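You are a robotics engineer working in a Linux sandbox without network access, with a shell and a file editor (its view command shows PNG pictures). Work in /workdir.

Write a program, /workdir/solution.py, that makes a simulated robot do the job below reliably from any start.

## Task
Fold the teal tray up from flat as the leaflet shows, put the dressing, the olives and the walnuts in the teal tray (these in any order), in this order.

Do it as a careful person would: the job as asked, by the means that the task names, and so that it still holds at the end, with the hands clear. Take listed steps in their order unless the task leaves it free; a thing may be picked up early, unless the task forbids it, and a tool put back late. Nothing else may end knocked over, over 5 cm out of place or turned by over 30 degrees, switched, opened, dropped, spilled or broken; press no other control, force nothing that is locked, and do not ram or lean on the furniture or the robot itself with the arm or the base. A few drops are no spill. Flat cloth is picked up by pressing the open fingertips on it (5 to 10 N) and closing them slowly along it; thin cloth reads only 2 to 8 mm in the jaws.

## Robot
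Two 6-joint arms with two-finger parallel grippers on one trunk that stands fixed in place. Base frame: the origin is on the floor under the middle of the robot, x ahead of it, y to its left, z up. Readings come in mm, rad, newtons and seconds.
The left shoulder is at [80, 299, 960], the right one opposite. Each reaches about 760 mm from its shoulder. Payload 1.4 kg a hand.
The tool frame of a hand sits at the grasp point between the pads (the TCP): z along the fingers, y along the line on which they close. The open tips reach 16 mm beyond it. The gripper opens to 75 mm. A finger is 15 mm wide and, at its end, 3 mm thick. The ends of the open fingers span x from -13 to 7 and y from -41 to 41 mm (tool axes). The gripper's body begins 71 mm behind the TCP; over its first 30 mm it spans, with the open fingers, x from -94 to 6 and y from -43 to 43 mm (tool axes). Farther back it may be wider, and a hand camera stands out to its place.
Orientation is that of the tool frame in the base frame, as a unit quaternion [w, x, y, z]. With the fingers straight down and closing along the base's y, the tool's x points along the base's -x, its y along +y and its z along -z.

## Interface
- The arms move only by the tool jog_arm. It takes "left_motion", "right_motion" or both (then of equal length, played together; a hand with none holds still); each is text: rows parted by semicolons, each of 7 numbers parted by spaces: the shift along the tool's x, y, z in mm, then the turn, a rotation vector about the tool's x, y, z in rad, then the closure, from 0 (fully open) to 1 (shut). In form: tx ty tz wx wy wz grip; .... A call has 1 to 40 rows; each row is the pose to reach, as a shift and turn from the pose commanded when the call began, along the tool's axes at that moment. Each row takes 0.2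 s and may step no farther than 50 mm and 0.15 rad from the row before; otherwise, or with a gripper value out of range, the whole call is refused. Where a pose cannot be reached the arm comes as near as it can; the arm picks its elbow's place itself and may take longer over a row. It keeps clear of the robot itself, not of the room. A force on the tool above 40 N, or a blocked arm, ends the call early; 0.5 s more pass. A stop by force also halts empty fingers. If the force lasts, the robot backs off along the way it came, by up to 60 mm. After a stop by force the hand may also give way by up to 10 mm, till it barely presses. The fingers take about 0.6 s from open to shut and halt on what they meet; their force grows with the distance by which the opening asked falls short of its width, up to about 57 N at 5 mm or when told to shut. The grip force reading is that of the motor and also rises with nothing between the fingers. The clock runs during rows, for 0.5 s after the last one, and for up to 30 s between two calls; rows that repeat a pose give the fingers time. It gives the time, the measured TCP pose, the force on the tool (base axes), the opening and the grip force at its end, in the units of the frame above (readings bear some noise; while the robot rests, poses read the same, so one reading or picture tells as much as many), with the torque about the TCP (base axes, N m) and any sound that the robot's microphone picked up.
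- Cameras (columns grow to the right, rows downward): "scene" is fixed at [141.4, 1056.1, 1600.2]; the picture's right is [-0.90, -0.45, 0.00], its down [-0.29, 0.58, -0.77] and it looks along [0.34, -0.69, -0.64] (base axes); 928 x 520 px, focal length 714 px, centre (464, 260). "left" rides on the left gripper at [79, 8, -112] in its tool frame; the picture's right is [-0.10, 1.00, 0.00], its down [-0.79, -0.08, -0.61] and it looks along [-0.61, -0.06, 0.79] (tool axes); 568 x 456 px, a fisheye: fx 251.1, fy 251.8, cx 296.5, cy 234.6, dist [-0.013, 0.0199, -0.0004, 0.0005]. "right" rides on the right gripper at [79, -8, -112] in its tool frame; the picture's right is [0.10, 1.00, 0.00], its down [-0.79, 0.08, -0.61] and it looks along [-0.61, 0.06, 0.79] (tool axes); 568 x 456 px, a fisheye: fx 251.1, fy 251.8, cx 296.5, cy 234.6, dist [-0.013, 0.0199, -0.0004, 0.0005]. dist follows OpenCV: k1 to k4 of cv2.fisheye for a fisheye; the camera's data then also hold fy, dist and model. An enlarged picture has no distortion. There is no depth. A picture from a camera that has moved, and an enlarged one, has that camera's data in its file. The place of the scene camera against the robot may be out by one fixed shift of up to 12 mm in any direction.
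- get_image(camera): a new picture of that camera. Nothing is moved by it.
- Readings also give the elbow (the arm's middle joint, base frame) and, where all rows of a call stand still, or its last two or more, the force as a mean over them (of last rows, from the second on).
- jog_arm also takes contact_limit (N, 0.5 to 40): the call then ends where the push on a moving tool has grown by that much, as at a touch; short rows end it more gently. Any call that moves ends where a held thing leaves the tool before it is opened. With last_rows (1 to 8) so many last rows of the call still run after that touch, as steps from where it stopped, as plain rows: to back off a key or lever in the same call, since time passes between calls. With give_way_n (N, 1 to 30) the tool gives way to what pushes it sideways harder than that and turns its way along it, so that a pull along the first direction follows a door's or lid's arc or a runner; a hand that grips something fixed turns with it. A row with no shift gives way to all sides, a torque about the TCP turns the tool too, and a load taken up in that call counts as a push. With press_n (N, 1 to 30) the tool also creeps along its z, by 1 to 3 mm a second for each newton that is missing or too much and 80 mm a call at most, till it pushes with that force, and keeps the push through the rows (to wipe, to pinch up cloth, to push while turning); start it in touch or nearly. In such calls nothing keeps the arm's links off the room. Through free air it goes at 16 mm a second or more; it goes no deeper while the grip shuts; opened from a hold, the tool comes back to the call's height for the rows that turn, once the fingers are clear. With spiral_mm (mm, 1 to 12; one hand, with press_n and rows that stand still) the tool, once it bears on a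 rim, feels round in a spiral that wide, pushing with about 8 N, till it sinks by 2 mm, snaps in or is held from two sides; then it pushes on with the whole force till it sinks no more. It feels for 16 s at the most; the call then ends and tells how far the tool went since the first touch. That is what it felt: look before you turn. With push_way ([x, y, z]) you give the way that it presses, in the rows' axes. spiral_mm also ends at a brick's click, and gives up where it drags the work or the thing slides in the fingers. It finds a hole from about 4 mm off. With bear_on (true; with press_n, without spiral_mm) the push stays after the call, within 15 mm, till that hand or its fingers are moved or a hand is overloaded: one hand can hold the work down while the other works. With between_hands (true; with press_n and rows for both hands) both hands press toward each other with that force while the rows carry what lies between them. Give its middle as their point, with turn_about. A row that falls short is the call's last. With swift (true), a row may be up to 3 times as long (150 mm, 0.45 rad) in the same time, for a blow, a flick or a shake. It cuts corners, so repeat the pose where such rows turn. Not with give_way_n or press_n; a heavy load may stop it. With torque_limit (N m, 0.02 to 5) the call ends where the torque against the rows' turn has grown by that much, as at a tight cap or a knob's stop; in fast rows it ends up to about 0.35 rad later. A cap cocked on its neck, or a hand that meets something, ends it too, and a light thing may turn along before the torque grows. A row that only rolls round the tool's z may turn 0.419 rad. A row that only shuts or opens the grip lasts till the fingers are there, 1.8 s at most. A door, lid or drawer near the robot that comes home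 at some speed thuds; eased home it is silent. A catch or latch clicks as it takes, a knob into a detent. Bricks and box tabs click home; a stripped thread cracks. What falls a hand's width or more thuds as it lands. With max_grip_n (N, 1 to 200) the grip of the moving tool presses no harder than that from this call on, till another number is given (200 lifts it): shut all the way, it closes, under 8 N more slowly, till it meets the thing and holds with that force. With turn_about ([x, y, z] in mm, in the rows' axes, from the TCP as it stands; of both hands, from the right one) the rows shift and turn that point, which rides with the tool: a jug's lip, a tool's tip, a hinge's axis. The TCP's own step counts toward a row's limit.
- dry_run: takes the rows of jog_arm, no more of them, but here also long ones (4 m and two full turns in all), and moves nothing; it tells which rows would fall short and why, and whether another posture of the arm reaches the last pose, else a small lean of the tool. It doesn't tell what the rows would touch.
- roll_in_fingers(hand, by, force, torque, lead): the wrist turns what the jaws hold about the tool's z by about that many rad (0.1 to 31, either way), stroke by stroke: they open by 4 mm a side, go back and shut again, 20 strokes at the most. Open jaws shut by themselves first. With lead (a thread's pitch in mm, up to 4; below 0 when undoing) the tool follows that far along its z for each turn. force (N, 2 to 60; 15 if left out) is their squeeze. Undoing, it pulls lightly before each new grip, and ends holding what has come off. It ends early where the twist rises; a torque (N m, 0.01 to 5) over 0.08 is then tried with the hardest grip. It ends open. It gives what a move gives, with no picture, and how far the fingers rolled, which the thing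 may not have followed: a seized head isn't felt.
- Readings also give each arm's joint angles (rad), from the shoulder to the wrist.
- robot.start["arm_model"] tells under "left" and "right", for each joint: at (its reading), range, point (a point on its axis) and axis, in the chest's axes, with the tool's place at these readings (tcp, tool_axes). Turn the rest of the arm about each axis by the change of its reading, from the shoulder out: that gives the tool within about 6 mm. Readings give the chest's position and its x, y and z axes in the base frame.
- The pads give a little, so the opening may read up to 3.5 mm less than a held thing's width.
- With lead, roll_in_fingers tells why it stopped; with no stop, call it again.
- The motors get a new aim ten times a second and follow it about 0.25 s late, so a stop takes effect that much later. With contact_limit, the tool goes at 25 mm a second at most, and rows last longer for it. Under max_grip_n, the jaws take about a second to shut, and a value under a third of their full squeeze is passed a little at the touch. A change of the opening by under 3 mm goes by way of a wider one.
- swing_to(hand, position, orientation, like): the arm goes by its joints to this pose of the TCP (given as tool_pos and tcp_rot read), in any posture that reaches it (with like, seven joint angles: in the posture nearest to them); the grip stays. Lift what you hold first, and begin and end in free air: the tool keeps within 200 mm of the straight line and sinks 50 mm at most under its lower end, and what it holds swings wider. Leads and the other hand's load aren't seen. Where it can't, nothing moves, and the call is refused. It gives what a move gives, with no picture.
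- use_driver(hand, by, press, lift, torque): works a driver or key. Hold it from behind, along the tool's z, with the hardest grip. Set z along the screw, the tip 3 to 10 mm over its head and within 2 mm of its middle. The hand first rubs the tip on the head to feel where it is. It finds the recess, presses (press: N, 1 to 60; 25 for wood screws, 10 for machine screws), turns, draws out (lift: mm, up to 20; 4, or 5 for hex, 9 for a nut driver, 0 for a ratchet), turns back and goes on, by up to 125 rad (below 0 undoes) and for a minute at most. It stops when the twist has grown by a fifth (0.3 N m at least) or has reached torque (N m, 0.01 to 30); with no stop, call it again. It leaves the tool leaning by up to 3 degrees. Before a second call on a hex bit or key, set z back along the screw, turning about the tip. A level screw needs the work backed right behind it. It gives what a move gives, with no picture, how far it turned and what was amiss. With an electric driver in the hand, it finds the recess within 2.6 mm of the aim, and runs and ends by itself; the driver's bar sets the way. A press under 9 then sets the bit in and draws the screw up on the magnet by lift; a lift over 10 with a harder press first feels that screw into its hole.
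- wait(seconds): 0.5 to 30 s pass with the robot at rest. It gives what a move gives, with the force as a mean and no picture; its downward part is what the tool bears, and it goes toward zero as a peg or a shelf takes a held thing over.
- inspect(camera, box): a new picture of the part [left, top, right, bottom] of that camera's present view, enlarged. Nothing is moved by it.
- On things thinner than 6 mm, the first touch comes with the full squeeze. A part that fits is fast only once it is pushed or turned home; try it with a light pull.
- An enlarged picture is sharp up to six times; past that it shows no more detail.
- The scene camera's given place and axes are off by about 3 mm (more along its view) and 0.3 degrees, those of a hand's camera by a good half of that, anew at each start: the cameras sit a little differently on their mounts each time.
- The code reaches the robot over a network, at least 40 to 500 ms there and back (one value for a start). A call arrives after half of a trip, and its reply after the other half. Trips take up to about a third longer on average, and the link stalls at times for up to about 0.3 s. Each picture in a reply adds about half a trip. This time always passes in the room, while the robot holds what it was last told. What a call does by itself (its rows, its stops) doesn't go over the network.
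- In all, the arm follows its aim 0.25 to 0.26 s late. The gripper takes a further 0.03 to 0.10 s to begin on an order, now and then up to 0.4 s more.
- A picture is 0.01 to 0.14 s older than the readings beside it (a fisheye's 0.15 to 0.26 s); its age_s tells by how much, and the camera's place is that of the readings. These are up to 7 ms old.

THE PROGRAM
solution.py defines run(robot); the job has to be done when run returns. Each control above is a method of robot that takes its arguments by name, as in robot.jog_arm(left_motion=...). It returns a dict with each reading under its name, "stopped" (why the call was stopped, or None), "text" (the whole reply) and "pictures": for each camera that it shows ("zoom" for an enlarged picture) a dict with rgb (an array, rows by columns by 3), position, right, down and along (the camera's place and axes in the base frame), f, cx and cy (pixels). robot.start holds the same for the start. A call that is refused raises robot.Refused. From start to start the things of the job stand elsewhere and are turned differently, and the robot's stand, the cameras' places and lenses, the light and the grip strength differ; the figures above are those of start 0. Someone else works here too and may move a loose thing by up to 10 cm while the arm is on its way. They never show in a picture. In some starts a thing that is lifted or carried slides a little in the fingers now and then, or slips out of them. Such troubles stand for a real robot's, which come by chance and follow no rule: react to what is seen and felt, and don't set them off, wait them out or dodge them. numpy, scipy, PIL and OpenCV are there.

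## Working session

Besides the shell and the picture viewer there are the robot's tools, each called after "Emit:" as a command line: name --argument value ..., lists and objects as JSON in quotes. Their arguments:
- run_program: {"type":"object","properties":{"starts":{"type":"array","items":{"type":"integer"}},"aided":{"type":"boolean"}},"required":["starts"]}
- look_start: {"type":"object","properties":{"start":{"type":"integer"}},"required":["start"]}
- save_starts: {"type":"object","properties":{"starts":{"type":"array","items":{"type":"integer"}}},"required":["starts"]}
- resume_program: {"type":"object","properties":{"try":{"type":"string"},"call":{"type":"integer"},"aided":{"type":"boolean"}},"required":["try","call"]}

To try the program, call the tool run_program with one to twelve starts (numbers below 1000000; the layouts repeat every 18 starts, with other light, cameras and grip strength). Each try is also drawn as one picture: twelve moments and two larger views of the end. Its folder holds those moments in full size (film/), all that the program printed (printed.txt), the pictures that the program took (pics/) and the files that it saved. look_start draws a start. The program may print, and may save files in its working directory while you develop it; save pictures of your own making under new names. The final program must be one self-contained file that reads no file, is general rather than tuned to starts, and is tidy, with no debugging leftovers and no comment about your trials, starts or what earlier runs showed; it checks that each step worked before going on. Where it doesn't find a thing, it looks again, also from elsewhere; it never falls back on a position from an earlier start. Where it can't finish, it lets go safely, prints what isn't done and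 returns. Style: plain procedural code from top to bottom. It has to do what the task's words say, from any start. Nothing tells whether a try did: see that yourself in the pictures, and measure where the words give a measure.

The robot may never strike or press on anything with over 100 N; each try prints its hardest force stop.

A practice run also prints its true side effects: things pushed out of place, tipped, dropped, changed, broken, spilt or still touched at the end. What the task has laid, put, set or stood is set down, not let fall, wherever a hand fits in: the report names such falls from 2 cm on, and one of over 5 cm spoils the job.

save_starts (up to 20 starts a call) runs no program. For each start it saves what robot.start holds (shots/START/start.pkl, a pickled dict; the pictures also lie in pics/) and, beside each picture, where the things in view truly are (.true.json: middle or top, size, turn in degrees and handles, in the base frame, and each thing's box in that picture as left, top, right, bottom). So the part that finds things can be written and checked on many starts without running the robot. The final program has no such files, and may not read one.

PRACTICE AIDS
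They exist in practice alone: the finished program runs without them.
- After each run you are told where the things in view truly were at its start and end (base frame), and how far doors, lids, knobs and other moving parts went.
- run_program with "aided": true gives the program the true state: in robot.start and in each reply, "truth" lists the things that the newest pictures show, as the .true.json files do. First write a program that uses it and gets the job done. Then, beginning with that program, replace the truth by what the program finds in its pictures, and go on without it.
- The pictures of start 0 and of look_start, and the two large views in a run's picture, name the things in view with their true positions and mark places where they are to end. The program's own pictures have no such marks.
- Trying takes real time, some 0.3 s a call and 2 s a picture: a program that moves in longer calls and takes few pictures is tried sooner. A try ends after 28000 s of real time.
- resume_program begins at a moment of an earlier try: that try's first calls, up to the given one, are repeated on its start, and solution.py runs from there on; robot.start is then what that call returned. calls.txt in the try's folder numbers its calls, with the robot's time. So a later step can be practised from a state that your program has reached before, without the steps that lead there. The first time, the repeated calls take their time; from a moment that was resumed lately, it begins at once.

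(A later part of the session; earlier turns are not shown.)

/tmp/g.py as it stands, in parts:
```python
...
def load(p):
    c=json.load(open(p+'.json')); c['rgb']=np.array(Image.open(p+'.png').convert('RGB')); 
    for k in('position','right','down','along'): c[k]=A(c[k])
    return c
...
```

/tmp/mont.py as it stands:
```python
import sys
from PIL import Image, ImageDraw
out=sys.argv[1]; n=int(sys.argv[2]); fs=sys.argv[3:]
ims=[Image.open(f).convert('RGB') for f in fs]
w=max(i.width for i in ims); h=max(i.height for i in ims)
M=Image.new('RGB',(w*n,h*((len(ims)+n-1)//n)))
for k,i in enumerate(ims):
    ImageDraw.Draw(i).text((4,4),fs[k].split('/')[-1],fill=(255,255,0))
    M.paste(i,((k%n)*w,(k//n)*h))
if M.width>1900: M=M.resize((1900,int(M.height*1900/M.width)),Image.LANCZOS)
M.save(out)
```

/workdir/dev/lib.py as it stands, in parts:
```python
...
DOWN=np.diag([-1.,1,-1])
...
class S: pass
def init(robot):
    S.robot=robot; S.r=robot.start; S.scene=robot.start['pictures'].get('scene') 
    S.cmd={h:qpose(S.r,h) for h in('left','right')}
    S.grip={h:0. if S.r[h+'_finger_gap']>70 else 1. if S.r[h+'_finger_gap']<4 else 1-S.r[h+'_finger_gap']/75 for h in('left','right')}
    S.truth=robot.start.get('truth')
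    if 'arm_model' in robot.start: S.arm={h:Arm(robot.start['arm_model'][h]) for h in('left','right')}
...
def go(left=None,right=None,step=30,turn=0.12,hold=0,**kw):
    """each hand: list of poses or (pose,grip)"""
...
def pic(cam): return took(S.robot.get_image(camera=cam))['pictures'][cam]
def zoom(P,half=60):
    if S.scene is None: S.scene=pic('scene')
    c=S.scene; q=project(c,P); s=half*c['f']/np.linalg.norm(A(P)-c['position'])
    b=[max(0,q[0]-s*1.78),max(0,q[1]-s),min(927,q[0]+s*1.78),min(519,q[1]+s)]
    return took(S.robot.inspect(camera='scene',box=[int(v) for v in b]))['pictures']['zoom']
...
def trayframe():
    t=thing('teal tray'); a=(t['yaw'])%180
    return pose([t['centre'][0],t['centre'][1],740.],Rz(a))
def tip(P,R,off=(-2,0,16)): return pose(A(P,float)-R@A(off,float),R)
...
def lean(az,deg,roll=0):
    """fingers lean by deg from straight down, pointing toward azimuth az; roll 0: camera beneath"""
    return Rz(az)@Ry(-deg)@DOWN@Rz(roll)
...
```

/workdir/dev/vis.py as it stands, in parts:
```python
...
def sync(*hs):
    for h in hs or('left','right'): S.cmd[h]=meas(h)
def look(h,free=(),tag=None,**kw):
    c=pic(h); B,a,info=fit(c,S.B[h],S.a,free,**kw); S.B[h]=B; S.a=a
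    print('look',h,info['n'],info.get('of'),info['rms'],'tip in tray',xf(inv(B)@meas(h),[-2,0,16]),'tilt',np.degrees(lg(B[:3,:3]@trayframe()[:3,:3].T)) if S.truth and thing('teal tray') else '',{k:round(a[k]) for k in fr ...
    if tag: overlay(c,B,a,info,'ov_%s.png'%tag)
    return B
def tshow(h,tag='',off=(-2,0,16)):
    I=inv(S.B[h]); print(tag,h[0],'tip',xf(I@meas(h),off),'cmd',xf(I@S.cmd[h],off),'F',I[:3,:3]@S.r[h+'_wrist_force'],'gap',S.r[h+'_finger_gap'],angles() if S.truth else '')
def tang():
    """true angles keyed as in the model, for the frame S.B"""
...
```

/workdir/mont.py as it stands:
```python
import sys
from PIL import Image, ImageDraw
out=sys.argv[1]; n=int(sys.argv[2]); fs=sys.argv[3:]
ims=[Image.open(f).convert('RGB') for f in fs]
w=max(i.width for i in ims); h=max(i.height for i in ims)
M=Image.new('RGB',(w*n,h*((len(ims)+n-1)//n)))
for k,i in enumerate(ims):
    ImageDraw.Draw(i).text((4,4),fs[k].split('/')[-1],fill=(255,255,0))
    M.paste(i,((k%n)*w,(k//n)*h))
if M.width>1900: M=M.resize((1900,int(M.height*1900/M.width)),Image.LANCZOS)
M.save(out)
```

```bash
cd /workdir; cat dev/vis.py; cat dev/e6.py; cat dev/mk.sh
```

```text
TH=1.5
def panels(a):
    """a: dict of angles in degrees; gives [(name, T, polygon, free-edge flags)] in the tray frame; polygons are flat (u,v)"""
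    def hinge(p,ax,d): 
        R=rv(A(ax,float)*np.radians(d)); p=A([p[0],p[1],TH/2]); return pose(p-R@p,R)
    out=[('base',np.eye(4),[(105.3,46),(-105.3,46),(-105.3,-46),(105.3,-46)],[0,0,0,0])]
    for s in(1,-1):
        Tw=hinge((0,46*s),(s,0,0),a.get(('wall',s),0))
        out.append((('wall',s),Tw,[(103,46*s),(103,88*s),(-103,88*s),(-103,46*s)],[0,1,0,0]))
        for e in(1,-1):
            Te=Tw@hinge((103*e,0),(0,-e,0),a.get(('ear',e,s),0))
            out.append((('ear',e,s),Te,[(u*e,v*s) for u,v in[(103,48.3),(141,48.3),(145,52.3),(145,70.5),(120,85.5),(103,86.5)]],[1,1,1,1,1,0]))
        To=hinge((105.3*s,0),(0,-s,0),a.get(('outer',s),0))
        Tt=To@hinge((147.4*s,0),(0,-s,0),a.get(('top',s),0))
        Ti=Tt@hinge((152.1*s,0),(0,-s,0),a.get(('inner',s),0))
        out.append((('outer',s),To,[(105.3*s,47),(147.4*s,47),(147.4*s,-47),(105.3*s,-47)],[1,0,1,0]))
        out.append((('top',s),Tt,[(147.4*s,44),(152.1*s,44),(152.1*s,-44),(147.4*s,-44)],[1,0,1,0]))
        out.append((('inner',s),Ti,[(u*s,v) for u,v in[(152.1,44),(192.8,41),(192.8,11),(192.8,-11),(192.8,-41),(152.1,-44)]],[1,1,0,1,1,0]))
    return out
def xf(T,P): return A(P,float)@T[:3,:3].T+T[:3,3]
def campose(c): return pose(c['position'],Rot.from_matrix(np.stack([c['right'],c['down'],c['along']],1)).as_matrix())
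def tealmask(c):
    f=cv2.GaussianBlur(c['rgb'].astype(np.float32),(0,0),1.0)
    return (f[...,1]>1.28*f[...,0]+5)&(f[...,2]>0.95*f[...,0]+3)
def outline_samples(a,spacing=4):
    """points on the flat blank, their outward directions and their panel numbers"""
    P=[];N=[];K=[]
    for k,(name,T,poly,free) in enumerate(panels(a)):
        poly=A(poly,float); mid=poly.mean(0)
        for i in range(len(poly)):
            p,q=poly[i],poly[(i+1)%len(poly)]; L=np.linalg.norm(q-p)
            if L<6: continue
            n=A([q[1]-p[1],p[0]-q[0]])/L; n*=np.sign(n@(p-mid))
            for f in np.linspace(2/L,1-2/L,max(2,int(L/spacing))):
                P.append([*(p+(q-p)*f),TH/2]);N.append([*(q-p)/L,*n]);K.append(k)
    return A(P),A(N),A(K)
SAMP=outline_samples({})
def drawmask(c,B,a,k=1):
    m=np.zeros(c['rgb'].shape[:2],np.uint8)
    for name,T,poly,free in panels(a):
        poly=A(poly,float); pts=np.concatenate([np.linspace(poly[i],poly[(i+1)%len(poly)],8,endpoint=False) for i in range(len(poly))])
        for z in(0,TH):
            q=project(c,xf(B@T,np.c_[pts,np.full(len(pts),z)]))
            cv2.fillPoly(m,[np.clip(q*16,-3e4,3e4).astype(np.int32)],1,shift=4)
    return m
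def sample(img,q):
    return cv2.remap(img,q[...,0].astype(np.float32),q[...,1].astype(np.float32),cv2.INTER_LINEAR,borderMode=cv2.BORDER_CONSTANT,borderValue=0)
def edgepoints(c,B,a,reach):
    """silhouette points of the model, and the pixel where each is seen"""
    P,N,K=SAMP; Ts=A([B@p[1] for p in panels(a)])[K]
    X=lambda p:np.einsum('nij,nj->ni',Ts[:,:3,:3],p)+Ts[:,:3,3]
    z=np.zeros((len(P),1))
    q=project(c,X(P)); t=project(c,X(P+np.c_[N[:,:2],z]))-q; o=project(c,X(P+np.c_[N[:,2:],z]))-q; w=project(c,X(P+[0,0,1.]))-q
    n=np.c_[t[:,1],-t[:,0]]/(np.linalg.norm(t,axis=1)[:,None]+1e-9); n*=np.sign((n*o).sum(1))[:,None]
    side=np.sign((n*w).sum(1))*TH/2; P=P+np.c_[z,z,side]; q=q+w*side[:,None]
    m=drawmask(c,B,a).astype(np.float32)
    scale=c['f']/np.linalg.norm(X(P)-c['position'],axis=1)
    ok=np.ones(len(P),bool)
    for d in(2.5,4,6): ok&=sample(m,(q+n*np.maximum(d,d*scale*0.8)[:,None])[None])[0]<0.01
    ok&=sample(m,(q-n*4)[None])[0]>0.5
    ok&=((X(P)-c['position'])@c['along']>10)
    P,K,q,n=P[ok],K[ok],q[ok],n[ok]
    if not len(P): return P,K,q,n
    if 'teal' not in c: c['teal']=tealmask(c).astype(np.float32); c['f32']=cv2.GaussianBlur(c['rgb'].astype(np.float32),(0,0),0.6)
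    g=max(3,int(round(2.5*np.median(scale[ok]))))
    s=np.arange(-reach-g-2,reach+g+2.1); Q=q[:,None]+s[None,:,None]*n[:,None]
    teal=sample(c['teal'],Q)>0.5; col=sample(c['f32'],Q); red=col[...,0]
    i=np.arange(g+2,len(s)-g-2)
    rin=red[:,i-g]; rout=red[:,i+g]
    good=teal[:,i-g]&teal[:,i-g-1]&~teal[:,i+g]&~teal[:,i+g+1]&(rout>1.45*rin+6)&(col[:,i+g,1]>0.8*col[:,i-g,1])
    grad=(red[:,i+1]-red[:,i-1])/(rout-rin+1e-3)
    score=np.where(good,np.minimum(grad,1.0)*(rout-rin)/(rout+1)*(1-0.5*np.abs(s[i])/reach),0)
    j=score.argmax(1); r=np.arange(len(P)); ok=score[r,j]>0.08; j=i[j]
    ii=j[:,None]+np.arange(-2,3); gr=np.maximum(red[r[:,None],ii+1]-red[r[:,None],ii-1],0)**2+1e-6
    off=(gr*s[ii]).sum(1)/gr.sum(1)
    return P[ok],K[ok],(q+n*off[:,None])[ok],n[ok]
def fit(c,B,a={},free=(),prior=(30,30,10,0.08,0.08,0.2),reaches=(40,30,20,12,8,5,4,3),about=None):
    """fit the tray's pose B (and the angles named in free) to one picture"""
    a=dict(a); B0=B.copy(); a0=dict(a); x=np.zeros(6+len(free)); sig=np.r_[prior,[25]*len(free)]
    o=B0[:3,3] if about is None else about
    def state(x):
        R=rv(x[3:6]); return pose(o+x[:3]-R@o,R)@B0,{**a0,**{k:a0.get(k,0)+v for k,v in zip(free,x[6:])}}
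    for reach in reaches:
        P,K,q,n=edgepoints(c,*state(x),reach)
        if len(P)<8: return B0,a0,dict(n=0,rms=9,sd=sig)
        def res(x):
            Bx,ax=state(x); Ts=A([Bx@p[1] for p in panels(ax)])[K]
            return ((project(c,np.einsum('nij,nj->ni',Ts[:,:3,:3],P)+Ts[:,:3,3])-q)*n).sum(1)
        r=res(x); Jm=np.stack([(res(x+np.eye(len(x))[i]*sig[i]*1e-3)-r)/1e-3 for i in range(len(x))],1)
        dx=np.zeros(len(x))
        for sc in (reach,reach/2,reach/4,reach/5,reach/5):
            e=r+Jm@dx; s0=max(0.7,sc); w=1/(1+(e/s0)**2)**2/s0**2/4
            H=Jm.T@(Jm*w[:,None])+np.eye(len(x))
            dx=np.linalg.solve(H,-Jm.T@(w*r)-x/sig)
        x=x+dx*sig
    e=res(x); inl=np.abs(e)<1.5
    return *state(x),dict(n=int(inl.sum()),of=len(e),rms=round(float(np.sqrt(np.mean(e[inl]**2))),2),sd=np.sqrt(np.diag(inv(H)))*sig,q=q,inl=inl)
def overlay(c,B,a,info=None,name=None,K=2):
    im=cv2.resize((255*(c['rgb']/255.)**0.7).astype(np.uint8),None,fx=K,fy=K,interpolation=cv2.INTER_CUBIC)
    for nm,T,poly,free in panels(a):
        poly=A(poly,float); pts=np.concatenate([np.linspace(poly[i],poly[(i+1)%len(poly)],8,endpoint=False) for i in range(len(poly))])
        q=project(c,xf(B@T,np.c_[pts,np.full(len(pts),TH/2)]))
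        cv2.polylines(im,[np.clip(((q+0.5)*K-0.5)*16,-1e5,1e5).astype(np.int32)],True,(255,0,0),1,cv2.LINE_AA,shift=4)
    if info and 'q' in info:
        for p,k in zip(info['q'],info['inl']): cv2.circle(im,tuple(((p+0.5)*K).astype(int)),2,(255,255,0) if k else (255,0,255),-1)
    if name: cv2.imwrite(name,im[...,::-1])
    return im
S.B={};S.a={}
def sync(*hs):
    for h in hs or('left','right'): S.cmd[h]=meas(h)
def look(h,free=(),tag=None,**kw):
    c=pic(h); B,a,info=fit(c,S.B[h],S.a,free,**kw); S.B[h]=B; S.a=a
    print('look',h,info['n'],info.get('of'),info['rms'],'tip in tray',xf(inv(B)@meas(h),[-2,0,16]),'tilt',np.degrees(lg(B[:3,:3]@trayframe()[:3,:3].T)) if S.truth and thing('teal tray') else '',{k:round(a[k]) for k in free})
    if tag: overlay(c,B,a,info,'ov_%s.png'%tag)
    return B
def tshow(h,tag='',off=(-2,0,16)):
    I=inv(S.B[h]); print(tag,h[0],'tip',xf(I@meas(h),off),'cmd',xf(I@S.cmd[h],off),'F',I[:3,:3]@S.r[h+'_wrist_force'],'gap',S.r[h+'_finger_gap'],angles() if S.truth else '')
def tang():
    """true angles keyed as in the model, for the frame S.B"""
    B=S.B['left']; out={}
    for x in S.truth:
        if 'now' in x:
            p=xf(inv(B),x['pivot']); n=x['name']; u,v=int(np.sign(p[0])),int(np.sign(p[1]))
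            k=('ear',u,v) if 'ear' in n else ('outer',u) if 'outer' in n else ('top',u) if 'top' in n else ('inner',u) if 'inner' in n else ('wall',v)
            out[k]=x['now']
    return out
def angles():
    a=tang(); t=thing('teal tray'); g=lambda *k:'%.0f'%a[k] if k in a else '?'
    return '%s %s t%s| W %s %s | +e %s %s o%s t%s i%s | -e %s %s o%s t%s i%s'%(*(([int(v) for v in t['centre']],int(t['yaw']),t['tilt']) if t else '???'),g('wall',1),g('wall',-1),*[x for e in(1,-1) for x in(g('ear',e,1),g('ear',e,-1),g('outer',e),g('top',e),g('inner',e))])
def hold(h,u,v,R,depth=9):
    go(**{h:[(S.B[h]@tip([u,v,60],R),1),S.B[h]@tip([u,v,16],R)]},hold=1); sync(h); B=look(h)
    go(**{h:B@tip([u,v,7],R)},hold=1); sync(h)
    go(**{h:B@tip([u,v,2-depth],R)},step=4,hold=1); tshow(h)
def run(robot):
    init(robot)
    B=trayframe(); S.B={'left':B,'right':B}
    go(left=tip([400,400,900],DOWN),right=(tip([330,-150,900],lean(30,25)),1))
    hold('right',30,25,lean(-50,40),11)
    h='left'; R=lean(180,0)
    P=lambda v,z,u=35:S.B[h]@tip([u,v,z],R)
    go(left=[(P(-98,120,120),1),P(-98,70),P(-98,10)],hold=1); sync(h); look(h,tag='a')
    go(left=P(-94,4),hold=1); sync(h); tshow(h)
    go(left=P(-94,-1),step=2,hold=1); tshow(h); look(h)
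    go(left=[P(-64,-1),P(-64,3)],step=3,hold=1); tshow(h); look(h)
    go(left=[P(-64,12)],step=5); tshow(h)
    go(left=[P(-64,20)],step=5); tshow(h)
    go(left=[P(-64,27)],step=5); tshow(h)
    pic(h); tshow(h)
    go(left=[P(-100,27)],step=10,hold=1); tshow(h)
    go(left=[P(-100,80)]); tshow(h)
#!/bin/sh
cd /workdir/dev; cat "$@" > /workdir/solution.py; python3 -m py_compile /workdir/solution.py
```

View /workdir/start0/pics/000_scene.png

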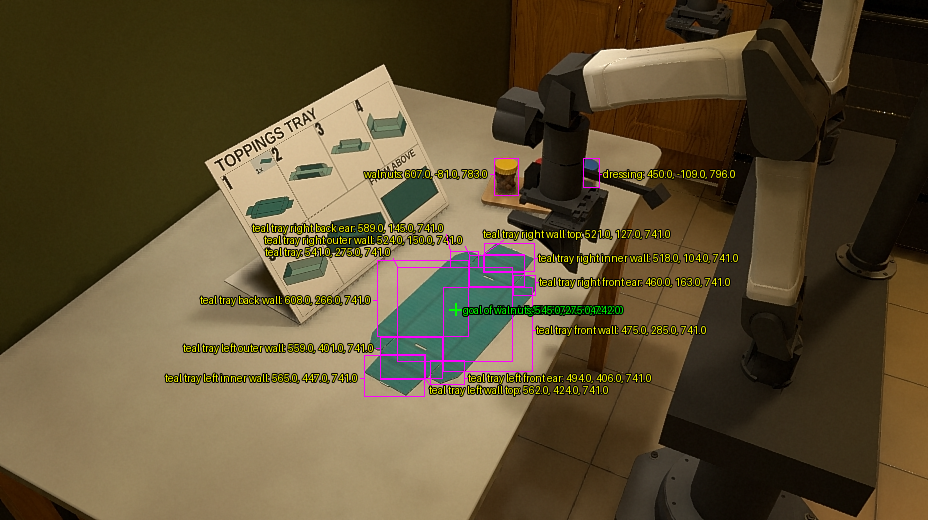

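```bash
cd /workdir; ls pics runs/011_start2 runs/011_start2/pics runs/002_start12 runs/002_start12/pics runs/003_start12/pics; cat runs/011_start2/printed.txt; cat runs/011_start2/calls.txt | cut -c1-200
```

```text
pics:

runs/002_start12:
calls.txt
film
film.png
pics
printed.txt
solution.py

runs/002_start12/pics:
000_left.json
000_left.png
000_right.json
000_right.png
000_scene.json
000_scene.png
001_zoom.json
001_zoom.png
002_zoom.json
002_zoom.png
003_zoom.json
003_zoom.png
004_zoom.json
004_zoom.png
005_zoom.json
005_zoom.png
006_left.json
006_left.png
007_zoom.json
007_zoom.png

runs/003_start12/pics:
000_left.json
000_left.png
000_right.json
000_right.png
000_scene.json
000_scene.png
003_zoom.json
003_zoom.png
004_zoom.json
004_zoom.png
007_zoom.json
007_zoom.png
008_zoom.json
008_zoom.png
011_zoom.json
011_zoom.png
012_zoom.json
012_zoom.png
015_zoom.json
015_zoom.png
016_zoom.json
016_zoom.png

runs/011_start2:
calls.txt
film
film.png
ov_a.png
pics
printed.txt
solution.py

runs/011_start2/pics:
000_left.json
000_left.png
000_right.json
000_right.png
000_scene.json
000_scene.png
004_right.json
004_right.png
010_left.json
010_left.png
014_left.json
014_left.png
016_left.json
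016_left.png
021_left.json
021_left.png
look right 151 151 0.17 tip in tray [22.  24.9  5.9] tilt [ 1.7 -1.3  2.4] {}
 r tip [39.1 14.2  4.7] cmd [30. 25. -9.] F [-1.6  1.8 10.8] gap 0.0 [422, 131, 741] -82 t0| W 0 -0 | +e 0 0 o0 t-0 i-0 | -e 0 0 o0 t-0 i?
look left 107 108 0.19 tip in tray [ 24.2 -88.8  12.4] tilt [-1.3  0.5 -0.2] {}
 l tip [ 34.6 -95.5   4.9] cmd [ 34.6 -95.5   4.9] F [1.  2.  0.5] gap 0.0 [422, 131, 741] -82 t0| W 0 -0 | +e 0 0 o0 t-0 i-0 | -e 0 0 o0 t-0 i?
 l tip [ 36.2 -93.8  -0.3] cmd [ 35. -94.  -1.] F [-1.8 -3.4  4.2] gap 0.0 [422, 131, 741] -82 t0| W 0 -0 | +e 0 0 o0 t-0 i-0 | -e 0 0 o0 t-0 i?
look left 108 109 0.2 tip in tray [ 36.2 -93.5  -0.5] tilt [-1.4  0.4 -0.2] {}
 l tip [ 33.5 -86.9   1.4] cmd [ 35. -64.   3.] F [-0.3 -8.3 -0.9] gap 0.0 [422, 131, 741] -82 t0| W 0 2 | +e 0 0 o0 t-0 i-0 | -e 0 0 o0 t-0 i?
look left 95 96 0.14 tip in tray [ 35.6 -90.6   2.5] tilt [-1.5  1.2 -0.5] {}
 l tip [ 34.7 -88.9  11.5] cmd [ 35. -64.  12.] F [ -0.2 -10.6  -2.9] gap 0.0 [422, 131, 742] -82 t1| W 1 12 | +e 0 0 o0 t-0 i-0 | -e 0 0 o0 t-0 i?
 l tip [ 36.7 -64.6  16.1] cmd [ 35. -64.  20.] F [ 0.5 -0.7 -1.5] gap 0.0 [422, 131, 741] -82 t0| W 1 -0 | +e 0 0 o0 t-0 i-0 | -e 0 0 o0 t-0 i?
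 l tip [ 37.6 -62.1  23.4] cmd [ 35. -64.  27.] F [-0.4 -2.8  0.1] gap 0.0 [422, 131, 741] -82 t0| W 1 -0 | +e 0 0 o0 t-0 i-0 | -e 0 0 o0 t-0 i?
 l tip [ 37.6 -62.1  23.4] cmd [ 35. -64.  27.] F [-0.4 -2.8  0.1] gap 0.0 [422, 131, 741] -82 t0| W 1 -0 | +e 0 0 o0 t-0 i-0 | -e 0 0 o0 t-0 i?
 l tip [ 37.1 -97.9  25.3] cmd [  35. -100.   27.] F [1.3 3.5 1.1] gap 0.0 [422, 131, 741] -82 t0| W 1 -0 | +e 0 0 o0 t-0 i-0 | -e 0 0 o0 t-0 i?
 l tip [ 38.2 -98.7  76.1] cmd [  35. -100.   80.] F [-3.1 -4.7  0.7] gap 0.0 [422, 131, 741] -82 t0| W 1 -0 | +e 0 0 o0 t-0 i-0 | -e 0 0 o0 t-0 i?
1 3.0 s jog_arm
2 6.5 s jog_arm
3 6.5 s get_image
4 7.6 s jog_arm
5 9.2 s jog_arm
6 11.8 s jog_arm
7 14.1 s jog_arm
8 14.2 s get_image
9 15.4 s jog_arm
10 16.9 s jog_arm
11 17.0 s get_image
12 20.2 s jog_arm
13 20.3 s get_image
14 21.4 s jog_arm
15 22.4 s jog_arm
16 23.3 s jog_arm
17 23.4 s get_image
18 25.0 s jog_arm
19 26.0 s jog_arm
```

```bash
cd /workdir; cat shots/2/pics/*left*.true.json | python3 -c "
import json,sys
d=json.load(sys.stdin)
for t in (d if isinstance(d,list) else d.get('things',d)): print(t)
"; cat dev/e4.py; cat dev/e5.py
```

```text
{'name': 'teal tray', 'centre': [413.0, 118.0, 741.0], 'size': [211.0, 92.0, 2.0], 'yaw': -82.0, 'tilt': 0, 'foot_top_z': [740.0, 742.0], 'box': [245, 170, 366, 236]}
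{'name': 'dressing', 'centre': [659.0, -130.0, 796.0], 'size': [48.0, 48.0, 88.0], 'yaw': -46.0, 'tilt': 0, 'foot_top_z': [752.0, 840.0]}
{'name': 'teal tray inside', 'top': [417.0, 118.0, 742.0], 'size': [172.0, 66.0], 'yaw': -82.0}
{'name': 'olives', 'centre': [667.0, -209.0, 790.0], 'size': [48.0, 48.0, 76.0], 'yaw': -38.0, 'tilt': 0, 'foot_top_z': [752.0, 828.0]}
{'name': 'walnuts', 'centre': [675.0, -289.0, 783.0], 'size': [48.0, 48.0, 62.0], 'yaw': -30.0, 'tilt': 0, 'foot_top_z': [752.0, 814.0]}
{'name': 'teal tray front wall', 'centre': [347.0, 109.0, 741.0], 'moves': 'turns', 'axis': [-0.14, 0.99, 0.0], 'pivot': [368.0, 112.0, 741.0], 'now': -0.0, 'shut_open': [90.0, 0.0], 'box': [237, 148, 364, 197]}
{'name': 'teal tray left front ear', 'centre': [332.0, 230.0, 741.0], 'handles': [[334.0, 246.0, 741.0]], 'moves': 'turns', 'axis': [0.99, 0.14, 0.0], 'pivot': [333.0, 211.0, 741.0], 'now': 0.0, 'shut_open': [90.0, 0.0], 'box': [359, 147, 385, 171]}
{'name': 'teal tray right front ear', 'centre': [365.0, -12.0, 741.0], 'handles': [[371.0, -27.0, 741.0]], 'moves': 'turns', 'axis': [-0.99, -0.14, 0.0], 'pivot': [361.0, 6.0, 741.0], 'now': 0.0, 'shut_open': [90.0, 0.0], 'box': [219, 177, 246, 201]}
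{'name': 'teal tray left outer wall', 'centre': [396.0, 244.0, 741.0], 'moves': 'turns', 'axis': [0.99, 0.14, 0.0], 'pivot': [399.0, 223.0, 741.0], 'now': 0.0, 'shut_open': [90.0, 0.0], 'box': [363, 164, 389, 214]}
{'name': 'teal tray right outer wall', 'centre': [431.0, -8.0, 741.0], 'moves': 'turns', 'axis': [-0.99, -0.14, 0.0], 'pivot': [428.0, 13.0, 741.0], 'now': 0.0, 'shut_open': [90.0, 0.0], 'box': [223, 197, 261, 241]}
{'name': 'teal tray left wall top', 'centre': [393.0, 267.0, 741.0], 'moves': 'turns', 'axis': [0.99, 0.14, 0.0], 'pivot': [393.0, 264.0, 741.0], 'now': -0.0, 'shut_open': [90.0, 0.0], 'box': [386, 166, 391, 209]}
{'name': 'teal tray right wall top', 'centre': [434.0, -31.0, 741.0], 'moves': 'turns', 'axis': [-0.99, -0.14, 0.0], 'pivot': [434.0, -29.0, 741.0], 'now': -0.0, 'shut_open': [90.0, 0.0]}
{'name': 'teal tray back wall', 'centre': [480.0, 127.0, 741.0], 'moves': 'turns', 'axis': [0.14, -0.99, 0.0], 'pivot': [459.0, 124.0, 741.0], 'now': -0.0, 'shut_open': [90.0, 0.0], 'box': [262, 215, 359, 251]}
{'name': 'teal tray left inner wall', 'centre': [390.0, 289.0, 741.0], 'handles': [[388.0, 302.0, 741.0]], 'moves': 'turns', 'axis': [0.99, 0.14, 0.0], 'pivot': [393.0, 269.0, 741.0], 'now': -0.0, 'shut_open': [90.0, 0.0], 'box': [388, 163, 412, 210]}
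{'name': 'teal tray right inner wall', 'centre': [437.0, -53.0, 741.0], 'handles': [[439.0, -66.0, 741.0]], 'moves': 'turns', 'axis': [-0.99, -0.14, 0.0], 'pivot': [434.0, -33.0, 741.0], 'now': -0.0, 'shut_open': [90.0, 0.0], 'box': [203, 204, 239, 240]}
{'name': 'teal tray left back ear', 'centre': [461.0, 248.0, 741.0], 'handles': [[456.0, 262.0, 741.0]], 'moves': 'turns', 'axis': [0.99, 0.14, 0.0], 'pivot': [466.0, 230.0, 741.0], 'now': 0.0, 'shut_open': [90.0, 0.0], 'box': [377, 211, 387, 222]}
def run(robot):
    init(robot)
    B=trayframe(); S.B={'left':B,'right':B}
    go(left=tip([300,380,900],DOWN))
    R=lean(-45,30)
    go(right=[(tip([330,-150,900],lean(30,25)),1),B@tip([-70,0,40],R)],hold=2); sync(); B=look('right')
    go(right=B@tip([-70,0,8],R),hold=1); sync(); B=look('right')
    go(right=B@tip([-70,0,-9],R),step=4,hold=1); tshow('right')
    h='left'
    for name,p,d,R,over in [('back',(60,-88),(0,1),Rx(0)@lean(180,10),20),
                           ('front',(60,88),(0,-1),Rx(8)@lean(180,10),20),
                           ('end',(193,-25),(-1,0),lean(180,0,-90),20)]:
        off=(-2,0,16)
        p=A(p,float);d=A(d,float)
        P=lambda s,z:S.B[h]@tip([*(p+d*s),z],R,off)
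        go(left=[(P(-10,70),1),P(-10,10)],hold=1); sync(h); look(h,tag=name)
        go(left=P(-6,4),hold=1); sync(h); tshow(h)
        go(left=P(-6,-1),step=2,hold=1); tshow(h); look(h)
        go(left=[P(over,0),P(over,4)],step=3,hold=1); tshow(h)
        go(left=[P(over,20),P(over+5,28)],step=8); tshow(h)
        pic(h); tshow(h)
        go(left=[P(-10,25),P(-10,80)]); tshow(h)
def run(robot):
    init(robot)
    B=trayframe(); S.B={'left':B,'right':B}
    h='left'; R0=lean(180,0)
    def P(vc,z,gap,roll,u=30):
        R=Rx(-roll)@R0
        return (S.B[h]@tip([u,vc,z],R),1-gap/75)
    def inner(vi,z,gap,roll): return P(vi-gap/2*np.cos(np.radians(roll)),z+gap/2*np.sin(np.radians(roll)),gap,roll)
    go(left=[P(-54,70,75,-3),P(-54,14,75,-3)],hold=1); sync(h); look(h,tag='a')
    go(left=P(-54,7,75,-3),hold=1); sync(h); tshow(h)
    go(left=P(-54,-9,75,-3),step=3,hold=1); tshow(h); look(h,tag='b')
    for k in range(1,6):
        go(left=P(-54,-9,75-k*3.5,-3+k*0.6),hold=1); tshow(h); look(h)
    for r,g in[(3,54),(7,52),(14,50),(22,48)]:
        go(left=inner(-27,-9,g,r),turn=0.05); tshow(h,r)
    pic(h)
    go(left=inner(-27,-9,60,22),hold=1); tshow(h,'rel')
    go(left=P(-56,80,70,0))
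    pic(h); tshow(h)
```

```bash
cd /workdir; python3 mont.py /tmp/m.png 2 runs/002_start12/pics/001_zoom.png runs/002_start12/pics/002_zoom.png runs/002_start12/pics/003_zoom.png runs/002_start12/pics/004_zoom.png; python3 mont.py /tmp/m2.png 2 runs/011_start2/pics/010_left.png runs/011_start2/pics/016_left.png runs/011_start2/pics/004_right.png runs/011_start2/pics/021_left.png
```

```text
(no output)
```

View /tmp/m.png

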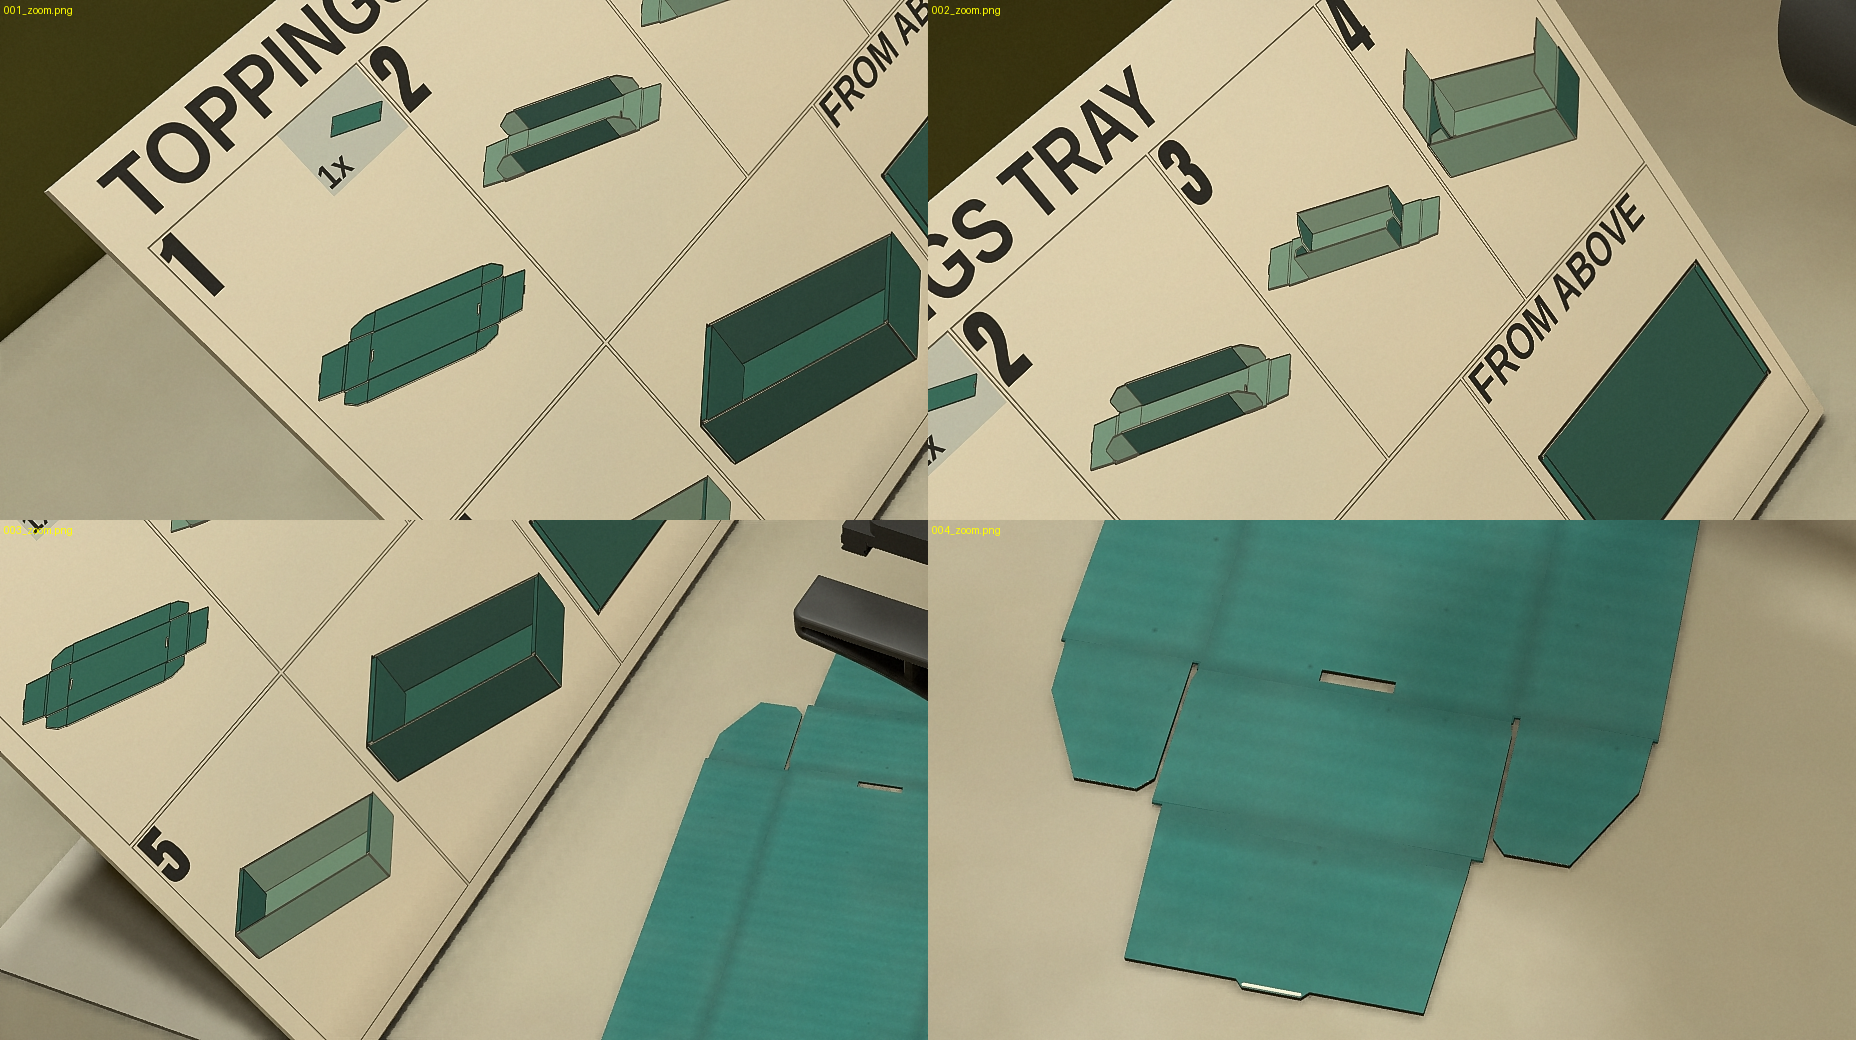

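View /tmp/m2.png

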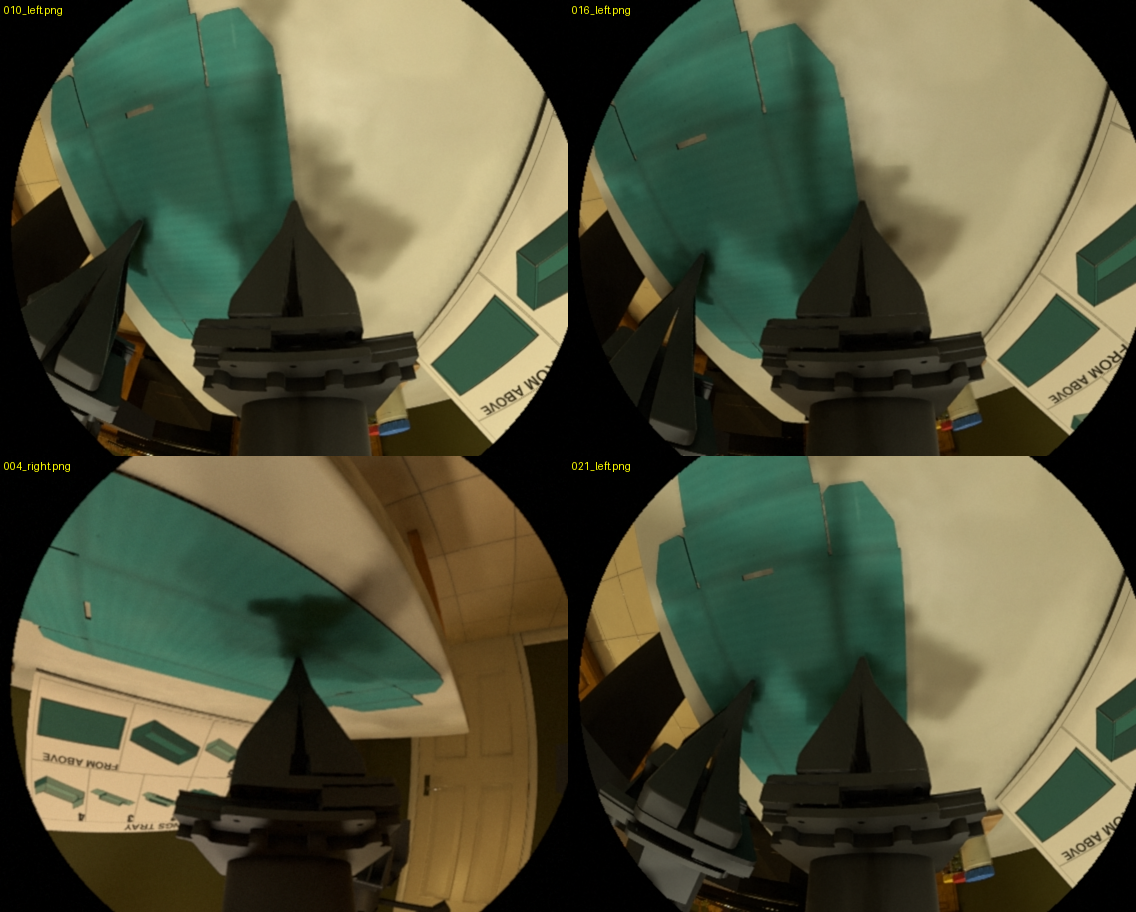

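```bash
cd /workdir/dev; cat > e7.py <<'EOF'
def hold(h,u,v,R,depth=9):
    go(**{h:[(S.B[h]@tip([u,v,70],R),1),S.B[h]@tip([u,v,35],R)]},hold=1); sync(h); B=look(h)
    go(**{h:B@tip([u,v,10],R)},hold=1); sync(h); B=look(h)
    go(**{h:B@tip([u,v,5],R)},hold=1); sync(h)
    go(**{h:B@tip([u,v,2-depth],R)},step=4,hold=1); tshow(h)
def run(robot):
    init(robot)
    B=trayframe(); S.B={'left':B,'right':B}
    go(left=tip([400,400,900],DOWN),right=(tip([330,-150,900],lean(30,25)),1))
    hold('right',20,-5,lean(-50,40),14)
    h='left'; R=lean(180,0)
    P=lambda v,z,u=35:S.B[h]@tip([u,v,z],R)
    go(left=[(P(-98,120,120),1),P(-98,70),P(-98,14)],hold=1); sync(h); look(h,tag='a')
    ok=False
    for over,n in[(15,2),(25,2),(35,2),(25,1),(25,4)]:
        go(left=P(-95,4),hold=1); sync(h); look(h)
        go(left=P(-92,-1.5),step=3,hold=1); tshow(h,'down')
        rows=[P(-88+over*.5,-1.5),P(-88+over,-1.)]+[P(-88+over+8*(k/n)**2,-1+21*k/n) for k in range(1,n+1)]
        go(left=rows,step=50); tshow(h,'lift %d %d'%(over,n))
        if tang()[('wall',-1)]>10: ok=True; break
        go(left=[P(-100,22),P(-98,10)]); tshow(h,'back')
    if not ok: return
    pic(h)
    for v in(-55,-45,-35,-27,-20):
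        go(left=P(v,22),step=8); tshow(h,'push %d'%v)
        go(left=P(-85,22),step=20); tshow(h,'   free')
    pic(h); zoom(S.B[h][:3,3],150)
EOF
./mk.sh lib.py vis.py e7.py
```

```text
(no output)
```

Emit:
run_program --starts '[2]' --aided true

```text
start 2: the program ran to its end; ended at 49 s after 42 calls; force stops 0; side effects: topping tray is still touched; picture: runs/012_start2/film.png
truly, at the start (base frame, mm): teal tray middle [413.0, 118.0, 741.0], turned -82.0 degrees; dressing middle [659.0, -130.0, 796.0], turned -46.0 degrees; teal tray inside top [417.0, 118.0, 742.0], turned -82.0 degrees; olives middle [667.0, -209.0, 790.0], turned -38.0 degrees; walnuts middle [675.0, -289.0, 783.0], turned -30.0 degrees; teal tray front wall middle [347.0, 109.0, 741.0], turned to -0.0 degrees (shut 90.0, open 0.0); teal tray left front ear middle [332.0, 230.0, 741.0], turned to 0.0 degrees (shut 90.0, open 0.0); teal tray right front ear middle [365.0, -12.0, 741.0], turned to 0.0 degrees (shut 90.0, open 0.0); teal tray left outer wall middle [396.0, 244.0, 741.0], turned to 0.0 degrees (shut 90.0, open 0.0); teal tray right outer wall middle [431.0, -8.0, 741.0], turned to 0.0 degrees (shut 90.0, open 0.0); teal tray left wall top middle [393.0, 267.0, 741.0], turned to -0.0 degrees (shut 90.0, open 0.0); teal tray right wall top middle [434.0, -31.0, 741.0], turned to -0.0 degrees (shut 90.0, open 0.0); teal tray back wall middle [480.0, 127.0, 741.0], turned to -0.0 degrees (shut 90.0, open 0.0); teal tray left inner wall middle [390.0, 289.0, 741.0], turned to -0.0 degrees (shut 90.0, open 0.0); teal tray right inner wall middle [437.0, -53.0, 741.0], turned to -0.0 degrees (shut 90.0, open 0.0); teal tray left back ear middle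 [461.0, 248.0, 741.0], turned to 0.0 degrees (shut 90.0, open 0.0)
truly, at the end (base frame, mm): teal tray middle [421.0, 136.0, 741.0], turned -82.0 degrees; dressing middle [659.0, -130.0, 796.0], turned -46.0 degrees; teal tray inside top [425.0, 136.0, 742.0], turned -82.0 degrees; olives middle [667.0, -209.0, 790.0], turned -38.0 degrees; walnuts middle [675.0, -289.0, 783.0], turned -30.0 degrees; teal tray back wall middle [486.0, 145.0, 747.0], turned to 15.5 degrees (shut 90.0, open 0.0); teal tray front wall middle [354.0, 127.0, 741.0], turned to 0.1 degrees (shut 90.0, open 0.0); teal tray left back ear middle [468.0, 266.0, 746.0], turned to 0.0 degrees (shut 90.0, open 0.0); teal tray left outer wall middle [404.0, 262.0, 741.0], turned to 0.1 degrees (shut 90.0, open 0.0); teal tray left front ear middle [339.0, 248.0, 741.0], turned to 0.0 degrees (shut 90.0, open 0.0); teal tray left wall top middle [400.0, 285.0, 741.0], turned to -0.0 degrees (shut 90.0, open 0.0); teal tray right outer wall middle [438.0, 10.0, 741.0], turned to 0.0 degrees (shut 90.0, open 0.0); teal tray right front ear middle [373.0, 5.0, 741.0], turned to 0.2 degrees (shut 90.0, open 0.0); teal tray right back ear middle [501.0, 23.0, 746.0], turned to 0.0 degrees (shut 90.0, open 0.0); teal tray left inner wall middle [397.0, 307.0, 741.0], turned to -0.0 degrees (shut 90.0, open 0.0); tray leaflet middle [775.0, 158.0, 873.0], turned -93.0 degrees
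truly, parts that move: teal tray front wall turns from 90 (shut) to 0 (open) degrees: -0 at the start, -0 to 0.1 on the way, 0.1 at the end; teal tray left front ear turns from 90 (shut) to 0 (open) degrees: 0 at the start, 0 to 0 on the way, 0 at the end; teal tray right front ear turns from 90 (shut) to 0 (open) degrees: 0 at the start, 0 to 0.2 on the way, 0.2 at the end; teal tray left outer wall turns from 90 (shut) to 0 (open) degrees: 0 at the start, 0 to 0.1 on the way, 0.1 at the end; teal tray right outer wall turns from 90 (shut) to 0 (open) degrees: 0 at the start, 0 to 0 on the way, 0 at the end; teal tray left wall top turns from 90 (shut) to 0 (open) degrees: -0 at the start, -0 to -0 on the way, -0 at the end; teal tray right wall top turns from 90 (shut) to 0 (open) degrees: -0 at the start, -0 to -0 on the way, 0 at the end; teal tray back wall turns from 90 (shut) to 0 (open) degrees: -0 at the start, -0 to 40.5 on the way, 15.5 at the end
 0.3 -0.5] {}
down l tip [ 34.3 -92.8  -0.9] cmd [ 35.  -92.   -1.5] F [-1.7 -2.6  1.8] gap 0.0 [423, 134, 741] -82 t0| W 0 0 | +e 0 0 o0 t-0 i-0 | -e 0 0 o0 t0 i?
lift 35 2 l tip [ 33.6 -72.8  17. ] cmd [ 35. -45.  20.] F [  2.3 -12.7  -8.4] gap 0.0 [421, 135, 741] -82 t0| W 0 3 | +e 0 0 o0 t-0 i-0 | -e 0 0 o0 t0 i?
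back l tip [ 33.7 -98.   10.4] cmd [ 35. -98.  10.] F [0.3 1.2 0.4] gap 0.0 [421, 135, 741] -82 t0| W 0 3 | +e 0 0 o0 t-0 i-0 | -e 0 0 o0 t0 i?
look left 96 96 0.21 tip in tray [ 32.4 -95.8   3.6] tilt [-1.5  0.5 -0.4] {}
down l tip [ 34.4 -93.8  -0.4] cmd [ 35.  -92.   -1.5] F [1.9 5.1 1.5] gap 0.0 [421, 135, 741] -82 t0| W 0 3 | +e 0 0 o0 t-0 i-0 | -e 0 0 o0 t0 i?
lift 25 1 l tip [ 32.2 -79.5  23.8] cmd [ 35. -55.  20.] F [ 1.9 -5.3 -0.1] gap 0.0 [421, 135, 741] -82 t0| W 0 38 | +e 0 0 o0 t-0 i-0 | -e 0 0 o0 t0 i?
push -55 l tip [ 32.4 -78.3  25. ] cmd [ 35. -55.  22.] F [ 0.2 -5.8 -0.9] gap 0.0 [421, 135, 741] -82 t0| W 0 40 | +e 0 0 o0 t-0 i-0 | -e 0 0 o0 t0 i?
   free l tip [ 36.3 -84.9  24. ] cmd [ 35. -85.  22.] F [1.3 3.9 1.6] gap 0.0 [421, 135, 741] -82 t0| W 0 16 | +e 0 0 o0 t-0 i-0 | -e 0 0 o0 t0 i?
push -45 l tip [ 31.5 -77.   24.5] cmd [ 35. -45.  22.] F [  2.2 -14.2  -2.6] gap 0.0 [421, 135, 741] -82 t0| W 0 16 | +e 0 0 o0 t-0 i-0 | -e 0 0 o0 t0 i?
   free l tip [ 33.7 -86.4  22.8] cmd [ 35. -85.  22.] F [1.8 3.4 0. ] gap 0.0 [421, 135, 741] -82 t0| W 0 16 | +e 0 0 o0 t-0 i-0 | -e 0 0 o0 t0 i?
push -35 l tip [ 30.3 -80.4  27.8] cmd [ 35. -35.  22.] F [  3.  -18.5  -2.4] gap 0.0 [421, 135, 741] -82 t0| W 0 16 | +e 0 0 o0 t-0 i-0 | -e 0 0 o0 t0 i?
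   free l tip [ 34.1 -86.1  21.1] cmd [ 35. -85.  22.] F [1.4 4.9 2. ] gap 0.0 [421, 135, 741] -82 t0| W 0 16 | +e 0 0 o0 t-0 i-0 | -e 0 0 o0 t0 i?
push -27 l tip [ 30.5 -81.3  28.6] cmd [ 35. -27.  22.] F [  3.8 -22.1  -2.5] gap 0.0 [421, 135, 741] -82 t0| W 0 16 | +e 0 0 o0 t-0 i-0 | -e 0 0 o0 t0 i?
   free l tip [ 35.1 -86.3  21.6] cmd [ 35. -85.  22.] F [ 2.5  4.3 -0.1] gap 0.0 [421, 136, 741] -82 t0| W 0 16 | +e 0 0 o0 t-0 i-0 | -e 0 0 o0 t0 i?
   ! ['left hand out of reach, approached as far as the arm can: row 9 (row 9: the arm would meet the other arm; short by 7.0 mm and 0.0 rad)']
push -20 l tip [ 31.5 -81.5  28.7] cmd [ 35. -20.  22.] F [  5.5 -21.2  -2.5] gap 0.0 [421, 136, 741] -82 t0| W 0 16 | +e 0 0 o0 t-0 i-0 | -e 0 0 o0 t0 i?
   free l tip [ 33.  -93.   23.7] cmd [ 35. -85.  22.] F [1.9 3.3 0.4] gap 0.0 [421, 136, 741] -82 t0| W 0 16 | +e 0 0 o0 t-0 i-0 | -e 0 0 o0 t0 i?
```

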